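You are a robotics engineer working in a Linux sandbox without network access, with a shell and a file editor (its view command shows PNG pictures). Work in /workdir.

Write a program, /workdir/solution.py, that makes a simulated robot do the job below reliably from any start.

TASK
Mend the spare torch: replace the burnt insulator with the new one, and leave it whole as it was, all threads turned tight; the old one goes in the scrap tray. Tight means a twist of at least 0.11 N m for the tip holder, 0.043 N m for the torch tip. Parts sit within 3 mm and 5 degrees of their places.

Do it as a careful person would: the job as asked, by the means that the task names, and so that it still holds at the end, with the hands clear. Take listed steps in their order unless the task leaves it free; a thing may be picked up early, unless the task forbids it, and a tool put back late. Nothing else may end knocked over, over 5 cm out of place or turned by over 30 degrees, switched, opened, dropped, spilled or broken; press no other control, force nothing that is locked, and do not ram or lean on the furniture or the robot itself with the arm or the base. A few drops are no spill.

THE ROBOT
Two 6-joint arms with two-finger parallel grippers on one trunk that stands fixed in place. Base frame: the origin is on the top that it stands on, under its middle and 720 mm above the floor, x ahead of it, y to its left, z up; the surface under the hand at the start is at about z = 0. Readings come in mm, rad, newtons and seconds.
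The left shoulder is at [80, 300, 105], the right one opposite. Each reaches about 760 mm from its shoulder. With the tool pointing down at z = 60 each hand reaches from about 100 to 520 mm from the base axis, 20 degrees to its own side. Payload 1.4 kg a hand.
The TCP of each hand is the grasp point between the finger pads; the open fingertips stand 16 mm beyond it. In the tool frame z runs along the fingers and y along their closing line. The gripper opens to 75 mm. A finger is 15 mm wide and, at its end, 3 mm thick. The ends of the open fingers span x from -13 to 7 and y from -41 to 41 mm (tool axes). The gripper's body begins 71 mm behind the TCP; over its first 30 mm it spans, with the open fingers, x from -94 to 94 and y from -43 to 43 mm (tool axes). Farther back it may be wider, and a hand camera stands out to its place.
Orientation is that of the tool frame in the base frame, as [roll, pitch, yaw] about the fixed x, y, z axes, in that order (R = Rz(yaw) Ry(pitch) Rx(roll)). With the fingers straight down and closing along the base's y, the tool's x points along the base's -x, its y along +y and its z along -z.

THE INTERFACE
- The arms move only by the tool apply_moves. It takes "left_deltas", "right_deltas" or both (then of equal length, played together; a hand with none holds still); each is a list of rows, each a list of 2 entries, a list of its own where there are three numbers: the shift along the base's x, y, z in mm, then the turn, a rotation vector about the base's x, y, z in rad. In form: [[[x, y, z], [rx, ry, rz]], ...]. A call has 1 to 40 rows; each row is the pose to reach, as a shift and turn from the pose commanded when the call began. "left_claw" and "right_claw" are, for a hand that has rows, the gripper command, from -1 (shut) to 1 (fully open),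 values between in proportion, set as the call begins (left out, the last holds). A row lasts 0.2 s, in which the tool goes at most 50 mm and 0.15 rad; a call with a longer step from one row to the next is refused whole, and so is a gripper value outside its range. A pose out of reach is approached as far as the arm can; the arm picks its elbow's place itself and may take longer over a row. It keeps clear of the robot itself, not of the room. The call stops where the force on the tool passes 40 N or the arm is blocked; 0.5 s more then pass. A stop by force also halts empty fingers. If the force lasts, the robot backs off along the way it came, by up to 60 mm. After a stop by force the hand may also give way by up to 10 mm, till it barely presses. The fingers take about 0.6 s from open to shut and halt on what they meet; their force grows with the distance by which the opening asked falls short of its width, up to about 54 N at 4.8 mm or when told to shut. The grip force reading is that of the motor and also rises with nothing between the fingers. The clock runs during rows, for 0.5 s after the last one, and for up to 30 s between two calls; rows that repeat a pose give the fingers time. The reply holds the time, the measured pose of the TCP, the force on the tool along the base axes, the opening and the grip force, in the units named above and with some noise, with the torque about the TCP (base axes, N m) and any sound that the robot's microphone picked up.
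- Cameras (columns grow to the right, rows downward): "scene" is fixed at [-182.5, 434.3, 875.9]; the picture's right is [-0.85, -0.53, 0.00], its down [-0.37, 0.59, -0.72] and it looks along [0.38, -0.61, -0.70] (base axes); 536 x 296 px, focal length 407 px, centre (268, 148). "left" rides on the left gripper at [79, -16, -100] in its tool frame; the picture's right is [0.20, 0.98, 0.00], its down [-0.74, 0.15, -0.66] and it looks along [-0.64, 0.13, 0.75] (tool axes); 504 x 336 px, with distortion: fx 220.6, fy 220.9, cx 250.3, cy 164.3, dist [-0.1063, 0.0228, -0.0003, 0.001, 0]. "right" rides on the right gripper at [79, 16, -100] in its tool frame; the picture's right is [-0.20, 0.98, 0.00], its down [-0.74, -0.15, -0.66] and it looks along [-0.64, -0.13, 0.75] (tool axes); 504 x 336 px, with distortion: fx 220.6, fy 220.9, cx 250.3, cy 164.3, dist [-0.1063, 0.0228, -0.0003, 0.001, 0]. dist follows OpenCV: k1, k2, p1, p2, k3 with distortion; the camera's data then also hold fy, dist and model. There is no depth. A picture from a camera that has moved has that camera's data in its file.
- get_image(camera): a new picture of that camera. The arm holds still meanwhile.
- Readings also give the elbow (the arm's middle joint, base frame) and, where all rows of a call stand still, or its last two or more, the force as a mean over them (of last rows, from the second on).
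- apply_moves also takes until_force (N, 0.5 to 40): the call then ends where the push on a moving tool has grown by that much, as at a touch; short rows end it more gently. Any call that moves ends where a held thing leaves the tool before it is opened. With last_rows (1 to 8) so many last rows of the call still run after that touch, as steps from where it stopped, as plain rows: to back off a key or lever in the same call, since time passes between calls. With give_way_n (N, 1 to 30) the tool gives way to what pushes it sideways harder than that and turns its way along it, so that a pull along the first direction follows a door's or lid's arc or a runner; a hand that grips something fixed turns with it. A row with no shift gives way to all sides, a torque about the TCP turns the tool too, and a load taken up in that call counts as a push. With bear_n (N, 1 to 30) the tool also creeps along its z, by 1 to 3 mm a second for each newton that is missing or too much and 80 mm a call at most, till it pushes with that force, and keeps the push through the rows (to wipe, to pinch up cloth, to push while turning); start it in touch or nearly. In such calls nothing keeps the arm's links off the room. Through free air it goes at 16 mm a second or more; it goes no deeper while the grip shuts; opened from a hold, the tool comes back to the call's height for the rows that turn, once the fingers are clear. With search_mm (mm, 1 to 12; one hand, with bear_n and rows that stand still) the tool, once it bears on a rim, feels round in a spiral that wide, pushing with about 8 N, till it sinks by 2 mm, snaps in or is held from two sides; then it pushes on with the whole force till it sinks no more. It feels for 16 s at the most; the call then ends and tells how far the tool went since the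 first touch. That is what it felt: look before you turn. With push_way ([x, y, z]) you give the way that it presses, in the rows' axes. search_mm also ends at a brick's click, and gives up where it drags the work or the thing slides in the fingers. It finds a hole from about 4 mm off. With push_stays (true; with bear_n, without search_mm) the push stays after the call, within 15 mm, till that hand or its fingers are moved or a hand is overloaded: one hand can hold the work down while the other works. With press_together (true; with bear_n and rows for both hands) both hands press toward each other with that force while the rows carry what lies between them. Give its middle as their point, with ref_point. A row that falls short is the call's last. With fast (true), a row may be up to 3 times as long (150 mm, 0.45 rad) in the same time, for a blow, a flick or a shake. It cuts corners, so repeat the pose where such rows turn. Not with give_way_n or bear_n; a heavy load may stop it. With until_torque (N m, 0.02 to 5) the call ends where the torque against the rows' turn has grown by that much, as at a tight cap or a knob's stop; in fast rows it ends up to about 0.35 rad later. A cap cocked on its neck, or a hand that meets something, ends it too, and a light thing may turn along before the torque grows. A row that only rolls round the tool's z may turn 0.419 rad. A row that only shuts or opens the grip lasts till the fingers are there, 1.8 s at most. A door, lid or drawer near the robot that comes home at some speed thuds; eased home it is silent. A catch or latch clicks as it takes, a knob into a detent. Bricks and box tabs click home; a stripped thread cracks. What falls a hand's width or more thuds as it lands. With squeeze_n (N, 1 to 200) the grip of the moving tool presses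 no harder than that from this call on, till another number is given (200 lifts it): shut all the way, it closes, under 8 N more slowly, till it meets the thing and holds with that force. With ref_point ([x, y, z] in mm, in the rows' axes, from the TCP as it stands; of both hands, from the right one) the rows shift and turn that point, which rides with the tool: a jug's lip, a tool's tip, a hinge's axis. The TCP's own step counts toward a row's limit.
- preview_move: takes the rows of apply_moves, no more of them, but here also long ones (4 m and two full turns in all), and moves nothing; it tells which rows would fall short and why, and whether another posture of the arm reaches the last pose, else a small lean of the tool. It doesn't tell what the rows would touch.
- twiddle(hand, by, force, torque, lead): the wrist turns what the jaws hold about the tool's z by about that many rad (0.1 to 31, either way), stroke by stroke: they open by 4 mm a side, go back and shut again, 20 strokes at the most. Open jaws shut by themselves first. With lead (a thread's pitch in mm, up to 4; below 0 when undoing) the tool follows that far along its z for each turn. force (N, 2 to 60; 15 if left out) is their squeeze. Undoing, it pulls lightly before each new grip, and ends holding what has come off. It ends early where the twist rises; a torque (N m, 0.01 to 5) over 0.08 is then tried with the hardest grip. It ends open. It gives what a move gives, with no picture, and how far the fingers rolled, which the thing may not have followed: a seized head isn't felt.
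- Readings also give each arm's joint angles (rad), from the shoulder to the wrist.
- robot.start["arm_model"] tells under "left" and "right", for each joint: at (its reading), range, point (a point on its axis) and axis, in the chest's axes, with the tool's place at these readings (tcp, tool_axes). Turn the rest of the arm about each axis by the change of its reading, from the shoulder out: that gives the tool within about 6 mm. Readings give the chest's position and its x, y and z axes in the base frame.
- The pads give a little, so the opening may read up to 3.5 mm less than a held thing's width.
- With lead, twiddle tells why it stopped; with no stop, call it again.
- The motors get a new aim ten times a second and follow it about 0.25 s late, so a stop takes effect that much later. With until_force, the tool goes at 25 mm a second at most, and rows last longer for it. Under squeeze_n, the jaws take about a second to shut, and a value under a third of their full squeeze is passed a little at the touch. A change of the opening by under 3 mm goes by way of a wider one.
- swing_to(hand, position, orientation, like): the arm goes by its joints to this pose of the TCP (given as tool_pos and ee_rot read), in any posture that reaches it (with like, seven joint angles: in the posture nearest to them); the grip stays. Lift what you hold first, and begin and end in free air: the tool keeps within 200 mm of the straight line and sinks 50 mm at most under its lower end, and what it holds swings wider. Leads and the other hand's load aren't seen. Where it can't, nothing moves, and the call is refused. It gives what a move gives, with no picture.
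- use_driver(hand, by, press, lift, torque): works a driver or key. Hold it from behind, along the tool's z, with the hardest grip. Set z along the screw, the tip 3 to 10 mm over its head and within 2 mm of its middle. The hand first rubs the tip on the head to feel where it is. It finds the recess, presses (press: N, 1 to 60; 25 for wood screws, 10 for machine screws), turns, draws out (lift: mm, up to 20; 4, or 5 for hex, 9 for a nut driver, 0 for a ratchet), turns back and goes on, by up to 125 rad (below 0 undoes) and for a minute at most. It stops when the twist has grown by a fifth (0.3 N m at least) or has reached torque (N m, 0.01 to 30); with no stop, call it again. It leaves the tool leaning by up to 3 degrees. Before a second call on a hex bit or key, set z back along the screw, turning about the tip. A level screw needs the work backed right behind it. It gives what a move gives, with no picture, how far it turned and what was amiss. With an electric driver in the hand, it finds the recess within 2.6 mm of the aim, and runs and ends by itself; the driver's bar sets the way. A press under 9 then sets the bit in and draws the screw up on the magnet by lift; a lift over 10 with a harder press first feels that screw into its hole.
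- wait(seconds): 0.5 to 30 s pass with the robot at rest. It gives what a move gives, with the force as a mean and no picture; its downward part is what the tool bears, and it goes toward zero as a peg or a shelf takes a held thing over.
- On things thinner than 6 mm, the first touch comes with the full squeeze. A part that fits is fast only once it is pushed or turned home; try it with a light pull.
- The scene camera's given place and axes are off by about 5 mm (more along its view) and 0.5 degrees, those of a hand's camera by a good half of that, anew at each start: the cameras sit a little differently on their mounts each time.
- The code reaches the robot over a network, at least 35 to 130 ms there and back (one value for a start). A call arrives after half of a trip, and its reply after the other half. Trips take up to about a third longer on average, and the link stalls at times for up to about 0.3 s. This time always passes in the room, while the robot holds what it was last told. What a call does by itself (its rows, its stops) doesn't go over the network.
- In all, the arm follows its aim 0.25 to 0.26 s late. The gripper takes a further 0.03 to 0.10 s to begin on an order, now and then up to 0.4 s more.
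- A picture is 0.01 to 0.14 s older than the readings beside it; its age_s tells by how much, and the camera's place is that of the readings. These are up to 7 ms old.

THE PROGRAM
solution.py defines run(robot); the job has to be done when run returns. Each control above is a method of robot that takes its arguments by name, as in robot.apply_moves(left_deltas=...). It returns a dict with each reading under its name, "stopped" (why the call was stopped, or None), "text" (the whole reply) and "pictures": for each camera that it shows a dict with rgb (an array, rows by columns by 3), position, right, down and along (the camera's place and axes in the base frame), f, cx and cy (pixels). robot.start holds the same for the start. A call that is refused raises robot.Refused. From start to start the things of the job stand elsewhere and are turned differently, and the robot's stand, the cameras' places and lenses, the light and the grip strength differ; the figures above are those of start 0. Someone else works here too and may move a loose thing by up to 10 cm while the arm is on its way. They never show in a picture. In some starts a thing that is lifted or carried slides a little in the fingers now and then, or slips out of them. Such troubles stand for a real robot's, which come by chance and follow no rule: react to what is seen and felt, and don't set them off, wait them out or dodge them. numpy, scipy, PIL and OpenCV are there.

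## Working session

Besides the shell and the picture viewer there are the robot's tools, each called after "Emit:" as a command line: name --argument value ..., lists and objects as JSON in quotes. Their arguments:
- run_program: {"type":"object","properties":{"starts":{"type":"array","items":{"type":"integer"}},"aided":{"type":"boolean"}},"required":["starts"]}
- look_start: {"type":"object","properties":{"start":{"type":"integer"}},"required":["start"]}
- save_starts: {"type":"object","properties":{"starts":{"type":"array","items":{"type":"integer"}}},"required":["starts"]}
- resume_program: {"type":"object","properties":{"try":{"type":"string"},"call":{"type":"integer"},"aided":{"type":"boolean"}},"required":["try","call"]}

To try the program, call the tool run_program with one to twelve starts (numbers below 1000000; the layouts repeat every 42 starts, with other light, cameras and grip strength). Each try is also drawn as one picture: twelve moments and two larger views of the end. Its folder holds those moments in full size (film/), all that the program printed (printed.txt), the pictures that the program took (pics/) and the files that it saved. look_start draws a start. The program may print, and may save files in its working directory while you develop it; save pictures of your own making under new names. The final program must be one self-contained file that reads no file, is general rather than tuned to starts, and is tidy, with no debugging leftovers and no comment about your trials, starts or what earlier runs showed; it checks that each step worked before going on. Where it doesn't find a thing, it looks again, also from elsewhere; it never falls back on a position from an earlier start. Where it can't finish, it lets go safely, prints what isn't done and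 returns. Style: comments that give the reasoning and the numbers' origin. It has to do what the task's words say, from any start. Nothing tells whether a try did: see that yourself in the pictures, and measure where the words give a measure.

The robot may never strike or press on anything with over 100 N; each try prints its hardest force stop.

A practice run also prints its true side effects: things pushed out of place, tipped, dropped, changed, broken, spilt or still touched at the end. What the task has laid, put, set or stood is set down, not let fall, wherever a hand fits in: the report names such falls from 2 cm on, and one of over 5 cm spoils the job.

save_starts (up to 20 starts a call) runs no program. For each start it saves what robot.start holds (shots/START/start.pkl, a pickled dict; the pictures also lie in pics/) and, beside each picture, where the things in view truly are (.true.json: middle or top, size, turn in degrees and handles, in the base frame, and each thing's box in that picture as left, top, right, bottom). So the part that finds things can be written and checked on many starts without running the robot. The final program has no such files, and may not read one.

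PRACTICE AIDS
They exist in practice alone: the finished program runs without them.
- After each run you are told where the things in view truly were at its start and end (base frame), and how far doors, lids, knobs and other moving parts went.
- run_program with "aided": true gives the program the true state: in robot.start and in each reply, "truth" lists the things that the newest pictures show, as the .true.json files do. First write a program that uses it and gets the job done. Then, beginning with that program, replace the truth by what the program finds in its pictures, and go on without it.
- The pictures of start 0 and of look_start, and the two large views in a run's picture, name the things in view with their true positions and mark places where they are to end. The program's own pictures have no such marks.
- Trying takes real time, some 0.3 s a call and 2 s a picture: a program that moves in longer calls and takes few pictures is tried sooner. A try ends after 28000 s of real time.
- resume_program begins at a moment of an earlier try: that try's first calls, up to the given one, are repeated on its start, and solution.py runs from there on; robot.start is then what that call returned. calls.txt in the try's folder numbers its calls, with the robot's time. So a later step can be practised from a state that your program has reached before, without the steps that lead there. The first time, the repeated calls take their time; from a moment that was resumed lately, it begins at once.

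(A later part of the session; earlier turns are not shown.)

```bash
cd /workdir && cat src/d_hand.py src/e_bench.py
```

```text
# --------------------------------------------------------------------------------------- moving

class Chain:
    """Kinematics of one arm, as its motors read it."""

    SCALE = np.array([1, 1, 1, 200, 200, 200.0])        # a turn counts like a 200 mm lever

    def __init__(self, start, side):
        model, chest = start['arm_model'][side], np.array(start['chest position'])
        self.used = [i for i, axis in enumerate(model['axis']) if np.any(axis)]
        self.at = np.array(model['at'])[self.used]
        self.low, self.high = np.array(model['range'])[self.used].T
        self.points = np.array(model['point'])[self.used] + chest
        self.axes = np.array(model['axis'])[self.used]
        self.axes /= norm(self.axes, axis=1)[:, None]
        self.tool = pose(model['tcp'] + chest,
                         Rotation.from_matrix(np.transpose(model['tool_axes'])).as_matrix())

    def linkage(self, joints):
        """The tool's pose and its Jacobian."""
        link, points, axes = np.eye(4), [], []
        for rotation, point, axis in zip(turn(self.axes * (joints - self.at)[:, None]),
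                                         self.points, self.axes):
            points.append(carry(link, point))
            axes.append(link[:3, :3] @ axis)
            link = link @ pose(point - rotation @ point, rotation)
        tool = link @ self.tool
        return tool, np.c_[np.cross(axes, tool[:3, 3] - points), axes].T

    def forward(self, joints):
        return self.linkage(joints)[0]

    def inverse(self, target, joints):
        """Joint angles for a pose, found from these on; None if there are none."""
        for _ in range(25):
            tool, slopes = self.linkage(joints)
            error, slopes = gap(tool, target) * self.SCALE, slopes * self.SCALE[:, None]
            if np.abs(error).max() < 0.01:
                return joints
            step = np.linalg.solve(slopes.T @ slopes + np.eye(6), slopes.T @ error)
            joints = joints + step * min(1, 0.5 / np.abs(step).max())
        return None


class Hand:
    """One arm with its gripper and camera.  Its poses are true ones, as far as they are known."""

    # Expected errors of the readings: six joint offsets, then shift and turn of the arm's foot.
    # The foot's are wide, since the torch's first sighting defines the frame that is worked in.
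    ERROR_SPREAD = np.array([.02, .015, .015, .04, .04, .06, 20, 20, 4, .012, .012, .06])
    PLAY = np.array([0.8, 0.8, 0.6, 0.004, 0.004, 0.004])       # what the gears' backlash adds
    STIFFNESS = np.array([80, 80, 80, 10, 10, 10.0])            # N m/rad; 0.7 N/mm at the tool

    def __init__(self, robot, side):
        self.robot, self.side, self.chain = robot, side, Chain(robot.start, side)
        self.shoulder = self.chain.points[0] * [1, 1, 0]
        self.inward = -np.sign(self.shoulder[1])
        self.read(robot.start)
        self.command = self.joints.copy()
        self.friction = np.ones(6)      # as a multiple of the usual
        self.errors, self.remainder, self.sightings = np.zeros(12), np.zeros(6), {}
        self.nearest_sighting = np.inf
        picture = robot.start['pictures'][side]
        axes = Rotation.from_matrix(np.c_[picture['right'], picture['down'], picture['along']])
        self.mount = inv(self.chain.forward(self.joints)) @ pose(picture['position'],
                                                                 axes.as_matrix())
        self.part = None
        self.hold = self.first_hold = None      # the part's pose in the tool: now, and as gripped
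        self.awake = False

    def read(self, reply):
        def value(name):
            return np.array(reply[f'{self.side}_{name}'], float)

        # The tool's pose is given more finely than the joint angles, so they are refined from it.
        tool = pose(value('tool_pos'), Rotation.from_euler('xyz', value('ee_rot')).as_matrix())
        rough = value('joint angles')[self.chain.used]
        fine = self.chain.inverse(tool, rough)
        self.joints = rough if fine is None else fine
        self.opening, self.reply = float(value('opening')), reply

    # Where the hand truly is.

    def foot(self):
        rotation = turn(self.errors[9:])
        return pose(self.errors[6:9] + self.shoulder - rotation @ self.shoulder, rotation)

    def pose_at(self, joints):
        return nudged(self.foot() @ self.chain.forward(joints + self.errors[:6]), self.remainder)

    @property
    def pose(self):
        return self.pose_at(self.joints)

    def sighted(self, true_pose, distance):
        """Learn from a pose that the camera measured: fit the arm's errors to all such poses.

        From farther than 230 mm, the camera's own error outgrows the arm's play.
        """
        spread = self.PLAY * max(distance / 230, 1) ** 2
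        self.sightings[tuple(np.round(self.joints / 0.25))] = self.joints, true_pose, spread
        self.nearest_sighting = min(self.nearest_sighting, distance)
        self.remainder = np.zeros(6)
        for _ in range(2):
            rows, misses = [np.diag(1 / self.ERROR_SPREAD)], [-self.errors / self.ERROR_SPREAD]
            foot = self.foot()
            for joints, seen, spread in self.sightings.values():
                tool, slopes = self.chain.linkage(joints + self.errors[:6])
                tool = foot @ tool
                by_foot = np.eye(6)
                by_foot[:3, 3:] = np.cross(np.eye(3), tool[:3, 3] - self.shoulder).T
                rows.append(np.c_[np.kron(np.eye(2), foot[:3, :3]) @ slopes, by_foot]
                            / spread[:, None])
                misses.append(gap(tool, seen) / spread)
            self.errors = self.errors + np.linalg.lstsq(np.vstack(rows), np.concatenate(misses),
                                                        rcond=None)[0]
        self.remainder = gap(self.pose, true_pose)

    def look(self):
        picture = self.robot.get_image(camera=self.side)['pictures'][self.side]
        return View(picture, self.pose, self.mount, self.opening)

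    # What it can reach.

    def bearing(self, point):
        return np.arctan2(point[1] - self.shoulder[1], point[0] - self.shoulder[0])

    def joints_for(self, target, margin=0.03):
        """Joint angles that put the tool at a pose, or None if that is out of reach."""
        bearing, outward = self.bearing(target[:3, 3]), target[:2, 3] - self.shoulder[:2]
        nearest = np.clip(-self.shoulder[:2] @ outward / (outward @ outward), 0, 1)
        if norm(self.shoulder[:2] + nearest * outward) < 75:    # the forearm would meet the trunk
            return None
        guess = np.array([self.inward * bearing, 0.4, 1.3, 1.2, np.pi / 2,     # the arms are mirrored
                          self.inward * wrapped(bearing - yaw_of(target))])
        joints = self.chain.inverse(inv(self.foot()) @ nudged(target, -self.remainder), guess)
        if joints is None:
            return None
        joints = joints - self.errors[:6]
        inside = (joints > self.chain.low + margin) & (joints < self.chain.high - margin)
        return joints if inside.all() else None

    def joints_near(self, target):
        """As joints_for, but the fingers may lean outward, which lets the arm reach higher."""
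        outward = turn(self.bearing(target[:3, 3]) * UP)[:, 0]
        for lean in np.arange(0, 0.9, 0.04):
            joints = self.joints_for(nudged(target, np.r_[0, 0, 0, lean * np.cross(outward, UP)]))
            if joints is not None:
                return joints
        raise Trouble(f'the {self.side} hand cannot reach {target[:3, 3].round()}')

    def line(self, start, end, stride=8.0):
        """Joint angles along a straight line, leaving out its start."""
        step = gap(start, end)
        count = int(max(norm(step[:3]) / stride, norm(step[3:]) / 0.08)) + 1
        return [self.joints_near(nudged(start, step * (i + 1) / count)) for i in range(count)]

    # Moves.

    def rows(self, commands):
        start = self.chain.forward(self.command)
        steps = [gap(start, self.chain.forward(joints)) for joints in commands]
        return {f'{self.side}_deltas': [[step[:3].tolist(), step[3:].tolist()] for step in steps]}

    def send(self, commands, **options):
        """Command these joint angles in turn.  Returns why the robot stopped early, or None."""
        fine, last = [], self.command
        for joints in commands:
            step = gap(self.chain.forward(last), self.chain.forward(joints))
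            count = int(max(norm(step[:3]) / 40, norm(step[3:]) / 0.13)) + 1    # a row's limits
            fine += [last + (joints - last) * (i + 1) / count for i in range(count)]
            last = joints
        for first in range(0, len(fine), 40):
            batch = fine[first:first + 40]
            try:
                self.read(self.robot.apply_moves(**self.rows(batch), **options))
            except self.robot.Refused as refusal:
                raise Trouble(f'a move was refused ({refusal})') from refusal
            short = 'out of reach' if 'out of reach' in self.reply['text'] else None
            if short or self.reply['stopped']:
                note('  STOPPED', extra(self.reply))  #DEV
                self.command = self.joints.copy()       # the robot has taken up where it stands
                return short or self.reply['stopped']
            self.command = batch[-1]
        return None

    def lag(self, joints):
        """How far friction keeps each joint behind its command; the shoulder's grows with its load."""
        shoulder = max(0.014 + 0.015 * joints[1], 0.007)
        return self.friction * [0.0052, shoulder, 0.0155, 0.0117, 0.0095, 0.008]

    def follow(self, path, free=True, **options):
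        """Take the joints along a path, commanding each one ahead by what its friction holds back.

        The wrist needs three rows of rest to arrive.  After a free move, where nothing but friction
        holds the joints back, the place they got to tells a little about it and about their sag.
        """
        commands, way, anchor = [], np.zeros(6), self.joints
        for joints in path:
            moved = np.abs(joints - anchor) > 0.0015
            way, anchor = np.where(moved, np.sign(joints - anchor), way), np.where(moved, joints,
                                                                                   anchor)
            commands.append(np.clip(joints + way * self.lag(joints), self.chain.low + 0.005,
                                    self.chain.high - 0.005))
        stopped = self.send(commands + commands[-1:] * 3, **options)
        if stopped and not ('until_torque' in options and 'torque' in stopped):
            raise Trouble(f'the {self.side} hand was stopped ({stopped})')
        if free:
            short = np.clip(path[-1] - self.joints, -0.01, 0.01) * np.abs(way)
            self.command = self.command - 0.15 * short
            self.friction += 0.03 * way * short / self.lag(self.joints)
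        return stopped

    def go(self, target, within=1.5, tries=3):
        """Go straight to a pose through free air, correcting until the readings say it is there."""
        for _ in range(tries):
            error = gap(self.pose, target)
            if norm(error[:3]) < within and norm(error[3:]) < 0.01 * within + 0.004:
                break
            self.follow(self.line(self.pose, target))
            print('      go', error.round(1)[:3], '->', (gap(self.pose, target) * [1, 1, 1, 57, 57, 57]).round(1))  #DEV

    def press(self, force):
        """Bear down so much harder.

        Each joint is commanded ahead by its own share of the load.  Just aiming deeper would tilt
        the wrist, and with it the part.
        """
        ahead = -force * self.chain.linkage(self.joints)[1][2] / 1000 / self.STIFFNESS
        self.send([self.command + ahead * min(i / 6, 1) for i in range(1, 10)])

    def relax(self):
        """Command the pose that the arm has, so that it presses on nothing."""
        self.send([self.joints.copy()])

    def grips(self, part):
        """Whether the fingers stand as wide as a part; the pads give by up to 3.5 mm."""
        return -4 < self.opening - part.width < 2

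    def open_to(self, opening):
        self.send([self.command] * 2, **{f'{self.side}_claw': 2 * opening / FULLY_OPEN - 1})

    def shut(self, squeeze):
        self.send([self.command] * 5, squeeze_n=squeeze, **{f'{self.side}_claw': -1})


# ------------------------------------------------------------------------------------ the bench

class Bench:
    """What is known of the things on the bench and of the room between them."""

    CELL, CORNER, CELLS = 3.0, np.array([-120.0, -600.0]), (240, 380)
    LEVELS = (8, 16, 24, 32, 42, 54, 68, 84, 100, 120, 140, 165, 190, 215)

    def __init__(self, parts, shoulders):
        self.parts, self.shoulders, self.torch, self.tray = parts, shoulders, None, None
        self.cells = self.CORNER + self.CELL * np.moveaxis(np.indices(self.CELLS), 0, 2)
        # Until seen, all is taken to be tall.  But nothing tall stands within 170 mm of a shoulder,
        # where the cameras do not see, and the leaflet leans back by 1 in 2.
        outward = np.min([self.distance(shoulder) for shoulder in shoulders], 0)
        self.heights = np.clip(30 + 2 * (outward - 170), 30, 400).astype(np.float32)

    def distance(self, point):
        return norm(self.cells - point[:2], axis=2)

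    def seat(self, height):
        return pose(self.torch[:3, 3] + height * UP)

    def on_torch(self, place):
        return place is not None and norm(place[:2, 3] - self.torch[:2, 3]) < 5

    def bodies(self, but=None):
        """Corners of the stem and of the parts that stand or lie about."""
        return [carry(self.torch, STEM)] + [carry(part.place, part.corners) for part in self.parts
                                            if part.place is not None and part is not but]

    def floor(self, point):
        """Height of what a part would rest on at a point."""
        for place, corners, height in ((self.torch, CLAMP, CLAMP[-1, 2]),
                                       (self.torch, PLATE, PLATE[-1, 2]),
                                       (self.tray, TRAY[0][0], TRAY_FLOOR)):
            if place is not None and (np.abs(carry(inv(place), point)) < corners[-1])[:2].all():
                return height
        return 0.0

    def carve(self, view):
        """A ray that ends on bare bench shows that all it passes over is lower than the ray."""
        bare = cv2.morphologyEx((view.bench & view.valid).astype(np.uint8), cv2.MORPH_OPEN,
                                np.ones((3, 3), np.uint8))
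        lens = np.array([[view.focus, 0, view.MIDDLE[0]], [0, view.focus, view.MIDDLE[1]], [0, 0, 1]])
        to_camera = inv(view.camera)[:3]
        depth = self.cells @ to_camera[2, :2] + to_camera[2, 3]
        for level in self.LEVELS:
            plane = np.c_[to_camera[:, [1, 0]] * self.CELL, to_camera @ [*self.CORNER, level, 1]]
            passed = cv2.warpPerspective(bare, lens @ plane, self.CELLS[::-1],
                                         flags=cv2.WARP_INVERSE_MAP | cv2.INTER_NEAREST) > 0
            passed &= depth + level * to_camera[2, 2] > 20
            self.heights[passed] = np.minimum(self.heights[passed],
                                              level if level > self.LEVELS[0] else 0)

    def footprint(self, corners):
        cells = np.rint((corners[:, :2] - self.CORNER) / self.CELL).astype(np.int32)
        return cv2.fillConvexPoly(np.zeros(self.CELLS, np.uint8),
                                  cv2.convexHull(cells[:, ::-1].copy()), 1) > 0

    def forget(self, corners):
        """A known thing stands, or stood, here: the carved relief need not show it."""
        outline = self.footprint(corners).astype(np.uint8)
        self.heights[cv2.dilate(outline, disc(12 / self.CELL)) > 0] = 0

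    def block(self, point):
        """Something unknown stands here."""
        self.heights[self.distance(point) < 40] = 60

    def relief(self, hand, without=()):
        """Heights of all that is in a hand's way: the carved relief with the known things drawn in."""
        heights = self.heights.copy()
        # The torch hides the bench close behind it from most places, but nothing tall is there.
        # The same goes for the robot's trunk.
        near = (self.distance(self.torch[:3, 3]) < 85) | (self.distance(np.zeros(2)) < 80)
        heights[near] = np.minimum(heights[near], 28)
        things = [lathe(step) for step in TRUNK]
        things += [lathe(ARM_FOOT if shoulder is hand.shoulder else IDLE_ARM) + shoulder
                   for shoulder in self.shoulders]
        # The plate is left out: a fingertip that lands on it is only 3 mm too high.
        things += [carry(self.torch, corners) for corners in (*BOLTS, CLAMP, COLLAR)]
        if 'stem' not in without:
            things += [carry(self.torch, lathe((radius, top))) for radius, top in
                       ((10.8, 62), (6.8, 91), (3.9, STEM_TOP))]
        things += [carry(part.place, part.corners) for part in self.parts
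                   if part.place is not None and part not in without]
        if self.tray is not None:
            heights[self.footprint(carry(self.tray, TRAY[0][0]))] = 28
            heights[self.footprint(carry(self.tray, box(48, 38, 0, 0)))] = 0
        for corners in things:
            inside = self.footprint(corners)
            heights[inside] = np.maximum(heights[inside], corners[:, 2].max())
        return heights


def disc(radius):
    size = 2 * int(round(radius)) + 1
    return cv2.getStructuringElement(cv2.MORPH_ELLIPSE, (size, size))


class Room:
    """Tells how far a cloud of points stays from a relief."""

    MARGINS = (3, 6, 9, 15)

    def __init__(self, relief):
        self.grown = [cv2.dilate(np.where(relief > 0, relief + margin, -np.inf).astype(np.float32),
                                 disc(margin / Bench.CELL)) for margin in self.MARGINS]

    def clearance(self, points):
        cells = np.rint((points[:, :2] - Bench.CORNER) / Bench.CELL).astype(int)
        rows, columns = np.clip(cells, 0, np.subtract(Bench.CELLS, 1)).T
        kept = 0
        for margin, heights in zip(self.MARGINS, self.grown):
            if (points[:, 2] < heights[rows, columns]).any():
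                break
            kept = margin
        return kept
```

```bash
cd /workdir && sed -n 1,440p src/f_job.py
```

```text
# -------------------------------------------------------------------------------------- the job

Plan = namedtuple('Plan', 'score hand hold yaw')

YAW_STEP = 0.13
LEANS = np.arange(0, 0.61, 0.1)
SAG = 2.0                   # so much too low a part reads while the hand bears on it
SPARE_OPENING = 16.0        # the fingers pass a part 8 mm off on either side


def level(place, height=0.0):
    """A pose set upright at a height."""
    return pose([*place[:2, 3], height]) @ spin(np.arctan2(place[1, 0], place[0, 0]))


def lying(place):
    return place[2, 2] < 0.5


def laid(part, point, heading):
    """Pose of a part that lies with its middle over a point and its top toward a heading."""
    return (pose(point + part.radius * UP) @ spin(heading) @ pose(rotation=turn([0, np.pi / 2, 0]))
            @ pose(-part.height / 2 * UP))


def dip(lean):
    """How far the fingertip's lower corner is below the pinch."""
    return 6 * (np.cos(lean) + abs(np.sin(lean)))


def hold_at(point, lean):
    """A part's pose in the tool frame, when the fingers pinch a point of it and lean from its axis."""
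    axes = pointing_down(0, lean)
    return inv(pose(point - axes @ PINCH_POINT, axes))


def lean_of(hold):
    return np.arctan2(-hold[0, 2], -hold[2, 2])


def holding(part, lean):
    """The hold on a standing part."""
    return hold_at((part.pinch + dip(lean) - dip(0)) * UP, lean)


def holding_across(part, lean, way):
    """The hold on a lying part whose top points away from the camera (way 1) or to it (way -1)."""
    over = max(dip(lean) + 3.5 - part.radius, 0)
    return hold_at(np.array([-way * over, 0, part.upending[0]]), lean + way * np.pi / 2)


def upending_holds(part):
    """The hand leans as far as the bench lets it, to have most of a quarter turn left the other way."""
    return [holding_across(part, -0.5, 1), holding_across(part, 0.75, -1)]


def tool_for(place, yaw, hold):
    """The tool pose that has a held part at a place, turned about its axis by a yaw."""
    return (place if lying(place) else pose(place[:3, 3])) @ spin(yaw) @ inv(hold)


class Job:
    # Bearing and roll of the hand for each picture of a sweep over the bench.  The rolled ones put
    # the camera far to the side, to see behind things.
    SWEEPS = (((-0.5, 0), (0.05, 0), (0.0, 1.0), (0.6, 0), (1.45, -0.9), (1.15, 0)),
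              ((0.85, 0), (0.5, 0.9), (0.3, 0), (1.0, -0.8), (1.45, 0)))

    def __init__(self, robot):
        self.hands = Hand(robot, 'right'), Hand(robot, 'left')
        self.hand = self.hands[0]       # the one at work; the other is stowed
        self.nozzle, self.holder, self.diffuser, self.burnt, self.new = parts = torch_parts()
        self.tip = torch_tip()
        self.bench = Bench(parts, [hand.shoulder for hand in self.hands])

    # Looking.

    def hidden(self, view):
        """What of the hand and its load is in the camera's way."""
        hand = self.hand
        load = [carry(view.tool @ hand.hold, hand.part.corners)] if hand.part else []
        return view.fingers() + load

    def calibrate_camera(self):
        """The camera sits some mm off its given place: find where, from the fingertips in sight."""
        view, shape = self.hand.look(), gripper_shape(self.hand.opening)
        offsets = grid(1.5, 9, 9, 9) @ view.camera[:3, :3].T
        rough = view.search(shape, [view.tool], offsets, [])
        fit = view.fit(shape, rough, rough, [5, 5, 5, 0, 0, 0], [], (3, 2, 2, 1.5, 1.5, 1.5))
        note('mount', (inv(fit.pose) @ view.camera)[:3, 3], fit.share, fit.count)  #DEV
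        if fit.share > 0.7:
            self.hand.mount = inv(fit.pose) @ view.camera
        return fit.share > 0.7

    def find_plate(self, view, hidden):
        """Fit of the torch's base plate anywhere in a picture."""
        shape = TORCH_BASE + [(lathe((15, 50), (15, 138)), NO_EDGE)]
        best = NO_FIT
        for height in (0, 15, -15):     # 3 degrees of error in the camera's tilt make so much
            for middle in view.patches(view.colours[GREEN], height + 8, 3000, 25000):
                turns = [pose(middle + height * UP) @ spin(yaw)
                         for yaw in np.arange(0, np.pi, np.pi / 24)]
                rough = view.search(shape, turns, grid(3, 33, 33), hidden)
                fit = view.fit(shape, rough, rough, [8, 8, 8, .07, .07, .07], hidden,
                               (8, 6, 5, 4, 3, 2, 2, 1.5, 1.5))
                note('  plate?', middle, fit.pose[:3, 3], fit.share, fit.count)  #DEV
                if fit.count > 150 and fit.share > best.share + 0.05:   # the leaflet's are smaller
                    best = fit
            if best.share > 0.9:
                break
        if best.count and self.bench.torch is not None and (
                best.pose[:3, 0] @ self.bench.torch[:3, 0] < 0):    # it looks alike both ways
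            return best._replace(pose=best.pose @ spin(np.pi))
        return best

    def observe(self, carve=True):
        """Take a picture, and learn from it where the hand is and what room there is."""
        hand, bench = self.hand, self.bench
        view = hand.look()
        hidden, fit = self.hidden(view), NO_FIT
        if hand.sightings:
            hidden += bench.bodies()
            fit = view.fit(TORCH_BASE, bench.torch, pose(view.tool[:3, 3]),
                           [2, 2, 2, .012, .012, .012], hidden)
        if not hand.sightings or fit.count > 120 and fit.share < 0.85:
            fit = max(fit, self.find_plate(view, hidden), key=lambda fit: fit.share)
        # A right fit meets 95 % of the outline, or 70 % from afar, where the bolt heads blur.
        view.anchored = fit.count > 120 and fit.share > (0.8 if fit.count > 250 else 0.65)
        if view.anchored:
            if bench.torch is None:
                bench.torch = level(fit.pose)
                for part in self.nozzle, self.holder, self.diffuser, self.burnt:
                    part.place = bench.seat(part.seat)
            before = view.tool  #DEV
            view.tool = bench.torch @ inv(fit.pose) @ view.tool
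            hand.sighted(view.tool, norm(view.camera[:3, 3] - bench.torch[:3, 3]))
            note('  seen', gap(before, view.tool) * [1, 1, 1, 57, 57, 57], fit.share, fit.count, 'at', view.tool[:3, 3] - bench.torch[:3, 3])  #DEV
        else:  #DEV
            note('  seen no plate', fit.share, fit.count)  #DEV
        if carve:
            bench.carve(view)
        return view

    def spot_tray(self, view):
        hidden = self.hidden(view) + self.bench.bodies()
        for middle in view.patches(view.colours[YELLOW], 14, 2500, 40000):
            turns = [pose(middle) @ spin(yaw) for yaw in np.arange(0, np.pi, np.pi / 18)]
            rough = view.search(TRAY, turns, grid(4, 44, 44), hidden)
            fit = view.fit(TRAY, rough, rough, [6, 6, 2, 0, 0, .15], hidden, (6, 4, 3, 2.5, 2.5))
            note('tray?', fit.pose[:3, 3] - self.bench.torch[:3, 3], fit.share, fit.count)  #DEV
            if fit.share > 0.5 and fit.count > 50:
                self.bench.tray = level(fit.pose)
                self.bench.forget(carry(self.bench.tray, TRAY[0][0]))
                return True
        return False

    def in_front(self, view, part, point):
        """All that may hide a part at a point."""
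        bench, eye = self.bench, view.camera[:2, 3]
        things = bench.bodies(but=part) + [carry(bench.torch, piece) for piece in (CLAMP, COLLAR)]
        return self.hidden(view) + [
            corners for corners in things if corners[:, 2].max() > point[2] + 2
            and norm(corners.mean(0)[:2] - eye) < norm(point[:2] - eye)]

    def match(self, view, part, places, reach):
        """Fit of a part that stands or lies within reach of one of these poses."""
        shape = part.body if lying(places[0]) else part.shape
        hidden = self.in_front(view, part, places[0][:3, 3])
        rough = view.search(shape, places, grid(1.5, reach, reach), hidden)
        fit = view.fit(shape, rough, pose(carry(rough, part.height / 2 * UP)),
                       [3, 3, 0, 0, 0, 0.1 * lying(rough)], hidden, (3, 2, 1.5, 1.5))
        # The bench, the plate or the tray shows round a real part, but not round the leaflet's.
        points, normals, _ = view.outline(shape[:1], fit.pose)
        ground = view.bench | view.colours[YELLOW] | view.colours[GREEN]
        alone = view.sample(ground, view.project(points) + 4 * normals).mean() > 0.3
        note('  match', part.name, 'lying' * int(lying(rough)), carry(fit.pose, part.height / 2 * UP) - self.bench.torch[:3, 3], fit.share, fit.count, alone)  #DEV
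        return fit if alone else fit._replace(share=0.0)

    def settle(self, part, fit, least):
        """Take a fit for a part's place, if so great a share of its outline was met."""
        if fit.share < least or fit.count < 15:
            return False
        part.place = fit.pose
        self.bench.forget(carry(part.place, part.corners))
        return True

    def near_place(self, view, part, reach):
        """Fit of a part near the place that it is believed to have."""
        middle = pose(carry(part.place, part.height / 2 * UP))
        turns = np.arange(-0.45, 0.5, 0.15) if lying(part.place) else [0]
        return self.match(view, part, [middle @ spin(angle) @ inv(middle) @ part.place
                                       for angle in turns], reach)

    def strangers(self, view, part):
        """Mask of all in a picture that is neither the bench nor a known thing."""
        bench = self.bench
        known = self.hidden(view) + bench.bodies(but=part) + [lathe((55, 0), (55, 45), (34, 100))]
        known += [carry(bench.torch, piece) for piece in (*BOLTS, COLLAR)]
        ground = view.bench | view.colours[GREEN]
        if bench.tray is not None:
            ground = ground | view.colours[YELLOW] & ~view.open_sight([carry(bench.tray, TRAY[0][0])])
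        return cv2.morphologyEx((view.open_sight(known) & ~ground).astype(np.uint8), cv2.MORPH_OPEN,
                                np.ones((3, 3), np.uint8))

    def spot(self, view, part):
        """The best fit of a part anywhere on the bench in a picture, standing or lying."""
        mask = view.colours[RED] if part is self.new else self.strangers(view, part)
        area, eye, fits = 2 * part.radius * part.height, view.camera[:3, 3], [NO_FIT]
        for middle in view.patches(mask, 0, 0.25 * area, 8 * area):
            for standing, height in (True, part.height / 2), (False, part.radius):
                # The patch's middle was taken to be on the bench: go up the ray to the part's middle.
                floor = self.bench.floor(middle + (eye - middle) * (height + 6) / eye[2])
                point = middle + (eye - middle) * (floor + height) / eye[2] - height * UP
                places = [pose(point)] if standing else [laid(part, point, heading) for heading
                                                         in np.arange(24) * np.pi / 12]
                fits.append(self.match(view, part, places, 8 + part.height / 5))
        return max(fits, key=lambda fit: fit.share * (fit.count >= 15))

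    def fit_on_torch(self, view, part, lowest, highest):
        """Fit of a part on the torch, with its foot between two heights."""
        hidden, middle = self.hidden(view), self.bench.seat((lowest + highest) / 2)
        rough = view.search(part.shape, [middle], grid(1, 0, 0, (highest - lowest) / 2), hidden)
        fit = view.fit(part.shape, rough, rough, [.4, .4, 3, 0, 0, 0], hidden, (3, 2, 1.5, 1.5))
        note('  on torch', part.name, fit.pose[:3, 3] - self.bench.torch[:3, 3], fit.share, fit.count)  #DEV
        return fit

    def height_on_torch(self, view, part):
        return self.fit_on_torch(view, part, part.seat - 2, part.seat + 10).pose[2, 3]

    def lookout(self, bearing, roll=0.0):
        """Hold the hand high and close to its shoulder, its camera looking out over the bench.

        Angles count toward the other arm.  So near the shoulder the hand is clear of everything.
        """
        hand = self.hand
        bearing, roll = hand.inward * bearing, hand.inward * roll
        place = hand.shoulder + turn(bearing * UP) @ [150, 0, 190]
        hand.follow([hand.joints_near(pose(place, pointing_down(bearing + roll)))])

    def draw_in(self):
        """Bring the hand back to its shoulder, over whatever is in the way."""
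        hand = self.hand
        bearing = np.clip(hand.bearing(hand.pose[:3, 3]), -1.2, 1.2)
        if hand.sightings:
            self.travel(pose(hand.shoulder + turn(bearing * UP) @ [150, 0, 160],
                             pointing_down(bearing)))
        self.lookout(hand.inward * bearing)

    def stow(self):
        self.draw_in()
        self.lookout(-0.6)

    def sweep(self, lookouts):
        """Pictures of the bench.  They are placed last, when the arm's errors are best known."""
        hand, views = self.hand, []
        for bearing, roll in lookouts:
            self.lookout(bearing, roll)
            views.append((self.observe(carve=False), hand.joints))
        if not hand.sightings:
            return []
        for view, joints in views:
            if not view.anchored:
                view.tool = hand.pose_at(joints)
            self.bench.carve(view)
        self.bench.forget(carry(self.bench.torch, PLATE))
        return [view for view, _ in views[::-1]]

    def use(self, hand):
        """Change hands.  At its first use a hand learns its camera's place."""
        if hand is not self.hand:
            self.stow()
            self.hand = hand
        if not hand.awake:
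            for bearing in (-0.6, -1.0, -0.2, 0.4):
                self.lookout(bearing)
                hand.awake = self.calibrate_camera()
                if hand.awake:
                    return
            raise Trouble(f'the {hand.side} camera does not show the fingertips')

    def look_round(self):
        """Pictures from ever more places, with both hands, for as long as they are asked for."""
        for hand in sorted(self.hands, key=lambda hand: hand is not self.hand):
            self.use(hand)
            self.draw_in()
            hand.open_to(FULLY_OPEN)
            for lookouts in self.SWEEPS:
                yield from self.sweep(lookouts)

    def find(self, part):
        if not any(self.spot(view, part) for view in self.look_round()):
            raise Trouble(f'the {part.name} was not found')

    def find_tray(self):
        if not any(self.spot_tray(view) for view in self.look_round()):
            raise Trouble('the scrap tray was not found')

    def survey(self):
        """Find the torch, the tray and the new insulator."""
        for self.hand in self.hands[::-1]:
            self.stow()
        for view in self.look_round():
            if self.bench.tray is None:
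                self.spot_tray(view)
            if self.new.place is None:
                self.spot(view, self.new)
            if self.bench.tray is not None and self.new.place is not None:
                return
        raise Trouble('the torch, the scrap tray or the new insulator was not found')

    def check_hold(self, view):
        """Make sure that the part is still in the fingers, and see how it sits in them."""
        hand, part = self.hand, self.hand.part
        if not hand.grips(part):
            raise Trouble(f'the {part.name} slipped out of the fingers')
        # Between the pads it can only slide along them and turn about their closing line.
        hidden, about = view.fingers(back_to=0), view.tool @ pose(PINCH_POINT)
        place = view.tool @ hand.first_hold
        fit = view.fit(part.shape, place, about, [1, 0, .7, 0, .015, 0], hidden)
        tilted = [about @ pose(rotation=turn([0, tilt, 0])) @ inv(about) @ place
                  for tilt in np.arange(-0.24, 0.25, 0.06)]
        rough = view.search(part.shape, tilted, grid(1, 6, 0, 12) @ view.tool[:3, :3].T, hidden)
        slid = view.fit(part.shape, rough, about, [2, 0, 2, 0, .05, 0], hidden, (3, 2, 1.5, 1.5))
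        note('  held', part.name, gap(hand.first_hold, inv(view.tool) @ fit.pose)[[0, 2, 4]] * [1, 1, 57], fit.share, fit.count, '| slid', gap(hand.first_hold, inv(view.tool) @ slid.pose)[[0, 2, 4]] * [1, 1, 57], slid.share, slid.count, 'opening', hand.opening)  #DEV
        if slid.share > max(fit.share + 0.25, 0.6):
            note('  SLID')  #DEV
            hand.hold = hand.first_hold = inv(view.tool) @ slid.pose
        elif fit.share > 0.5:
            hand.hold = inv(view.tool) @ fit.pose

    # Planning.

    def nearest_hand(self, place):
        """The right hand, unless the left one is clearly nearer."""
        right, left = (norm(place[:3, 3] - hand.shoulder) for hand in self.hands)
        return self.hands[int(left < right - 60)]

    def room(self, hand, part, place):
        """The room for handling a part at a place.  What it sits on there is not in the way."""
        bench, without = self.bench, [part]
        if bench.on_torch(place):
            without += ['stem'] + [other for other in bench.parts if bench.on_torch(other.place)]
        return Room(bench.relief(hand, without))

    def rise(self, part, place):
        """How far a part must go straight up from a place to come clear."""
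        if not self.bench.on_torch(place):
            return 30.0
        top = self.holder.seat + self.holder.height if part is self.nozzle else STEM_TOP
        return max(top + 4 - place[2, 3], 0)

    def yaws(self, hand, part, hold, place, room):
        """Yaws at which a hand can have a part at a place and rise from it, with their merit."""
        points, rise, found = gripper_points(part.width + SPARE_OPENING), self.rise(part, place), []
        for swing in YAW_STEP * np.arange(-17, 18):
            yaw = hand.bearing(place[:3, 3]) + swing
            low = tool_for(place, yaw, hold)
            clearance = min(room.clearance(carry(raised(low, height), points))
                            for height in (0, rise / 2, rise))
            if clearance and all(hand.joints_for(raised(low, height), 0.05) is not None
                                 for height in (0, rise)):
                found.append((clearance - 3 * abs(swing), yaw))
        return found

    def plan(self, part, hands, goals=(), leans=LEANS):
        """The best way to take a part so that it can also be put at the goals; None if there is none.

        Merit is mm of clearance, less something for a twisted or leaning wrist or a change of hands.
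        """
        best = None
        for hand in hands:
            ends = [(place, self.room(hand, part, place)) for place in (part.place, *goals)]
            for lean in leans:
                cost = 12 * lean + 12 * (hand is not self.hands[0])
                if best and best.score >= max(Room.MARGINS) - cost:
                    break
                hold = holding(part, lean)
                choices = [self.yaws(hand, part, hold, *end) for end in ends]
                if all(choices):
                    score = min(max(choice)[0] for choice in choices) - cost
                    if not best or score > best.score:
                        best = Plan(score, hand, hold, max(choices[0])[1])
        note('plan', part.name, best and (best.hand.side, round(best.score, 1), 'lean', round(np.arctan2(best.hold[0, 2], -best.hold[2, 2]), 2), 'swing', round(best.yaw - best.hand.bearing(part.place[:3, 3]), 2)).__repr__())  #DEV
        return best

    def stroke(self, part):
        """The least and the greatest yaw for turning a part on the torch.

        They are whole sixths of a turn apart, so that each new grip meets the hexagon's flats.
        """
        place = self.bench.seat(part.seat)
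        free = [yaw for _, yaw in self.yaws(self.hand, part, holding(part, 0), place,
                                            self.room(self.hand, part, place))]
        run = max(np.split(free, np.flatnonzero(np.diff(free) > 1.5 * YAW_STEP) + 1), key=len)
        sixths = min((len(run) - 1) * YAW_STEP // (np.pi / 3), 4)
        if sixths < 1:
            raise Trouble(f'there is no room to turn the {part.name}')
        note('stroke', sixths * 60, run.mean() - self.hand.bearing(place[:3, 3]))  #DEV
        return run.mean() - sixths * np.pi / 6, run.mean() + sixths * np.pi / 6

    def parking_place(self, part, hold, hands):
        """A bare spot in easy reach of these hands, well away from all else, to stand a part on."""
        bench = self.bench
        relief = bench.relief(self.hand, without=[part])
        to_any, to_tall = (Bench.CELL * cv2.distanceTransform((relief <= height).astype(np.uint8),
                                                              cv2.DIST_L2, 5) for height in (0, 35))
        to_parts = np.min([bench.distance(corners.mean(0)) for corners in bench.bodies(but=part)], 0)
        spacing = 120 if part is self.nozzle else 75    # the hand's body passes over the others
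        score = (np.minimum(to_any, 50) + np.minimum(to_tall, 105) + np.minimum(to_parts, spacing)
                 - 0.15 * bench.distance(bench.torch[:3, 3]))
        score[(to_any < 30) | (bench.cells[..., 0] < 60)] = -np.inf     # behind, the trunk is between
        for hand in hands:      # nearer, the camera meets the arm; farther, the hand cannot rise
            radius = bench.distance(hand.shoulder)
            score -= 2 * np.maximum(radius - 330, 0)
            score[(radius < 205) | (radius > 420)] = -np.inf
        best = -np.inf, None
        for _ in range(15):     # the most promising spots are tried with the hand's true shape
            if score.max() == -np.inf or best[0] > 11:
                break
            place = pose([*bench.cells[np.unravel_index(score.argmax(), score.shape)], 0])
            score[bench.distance(place[:3, 3]) < 30] = -np.inf
            choices = [self.yaws(hand, part, hold, place, self.room(hand, part, place))
                       for hand in hands]
            if all(choices) and min(max(choice)[0] for choice in choices) > best[0] + 2:
                best = min(max(choice)[0] for choice in choices), place
        if best[1] is None:
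            raise Trouble(f'there is no room to stand the {part.name}')
        note('park', part.name, best[1][:2, 3], best[0], _)  #DEV
        return best[1]

    def park(self, hands=()):
        """Stand the held part on the bench, where these other hands can get at it too."""
        hand = self.hand
        self.set_down(self.parking_place(hand.part, hand.hold, {hand, *hands}))

    # Handling.

    def crossing(self, ends, radius):
        """Joint angles from one pose to another, drawn in to a radius from the shoulder between."""
        hand, corners = self.hand, list(ends)
        for end in ends[::-1]:
```

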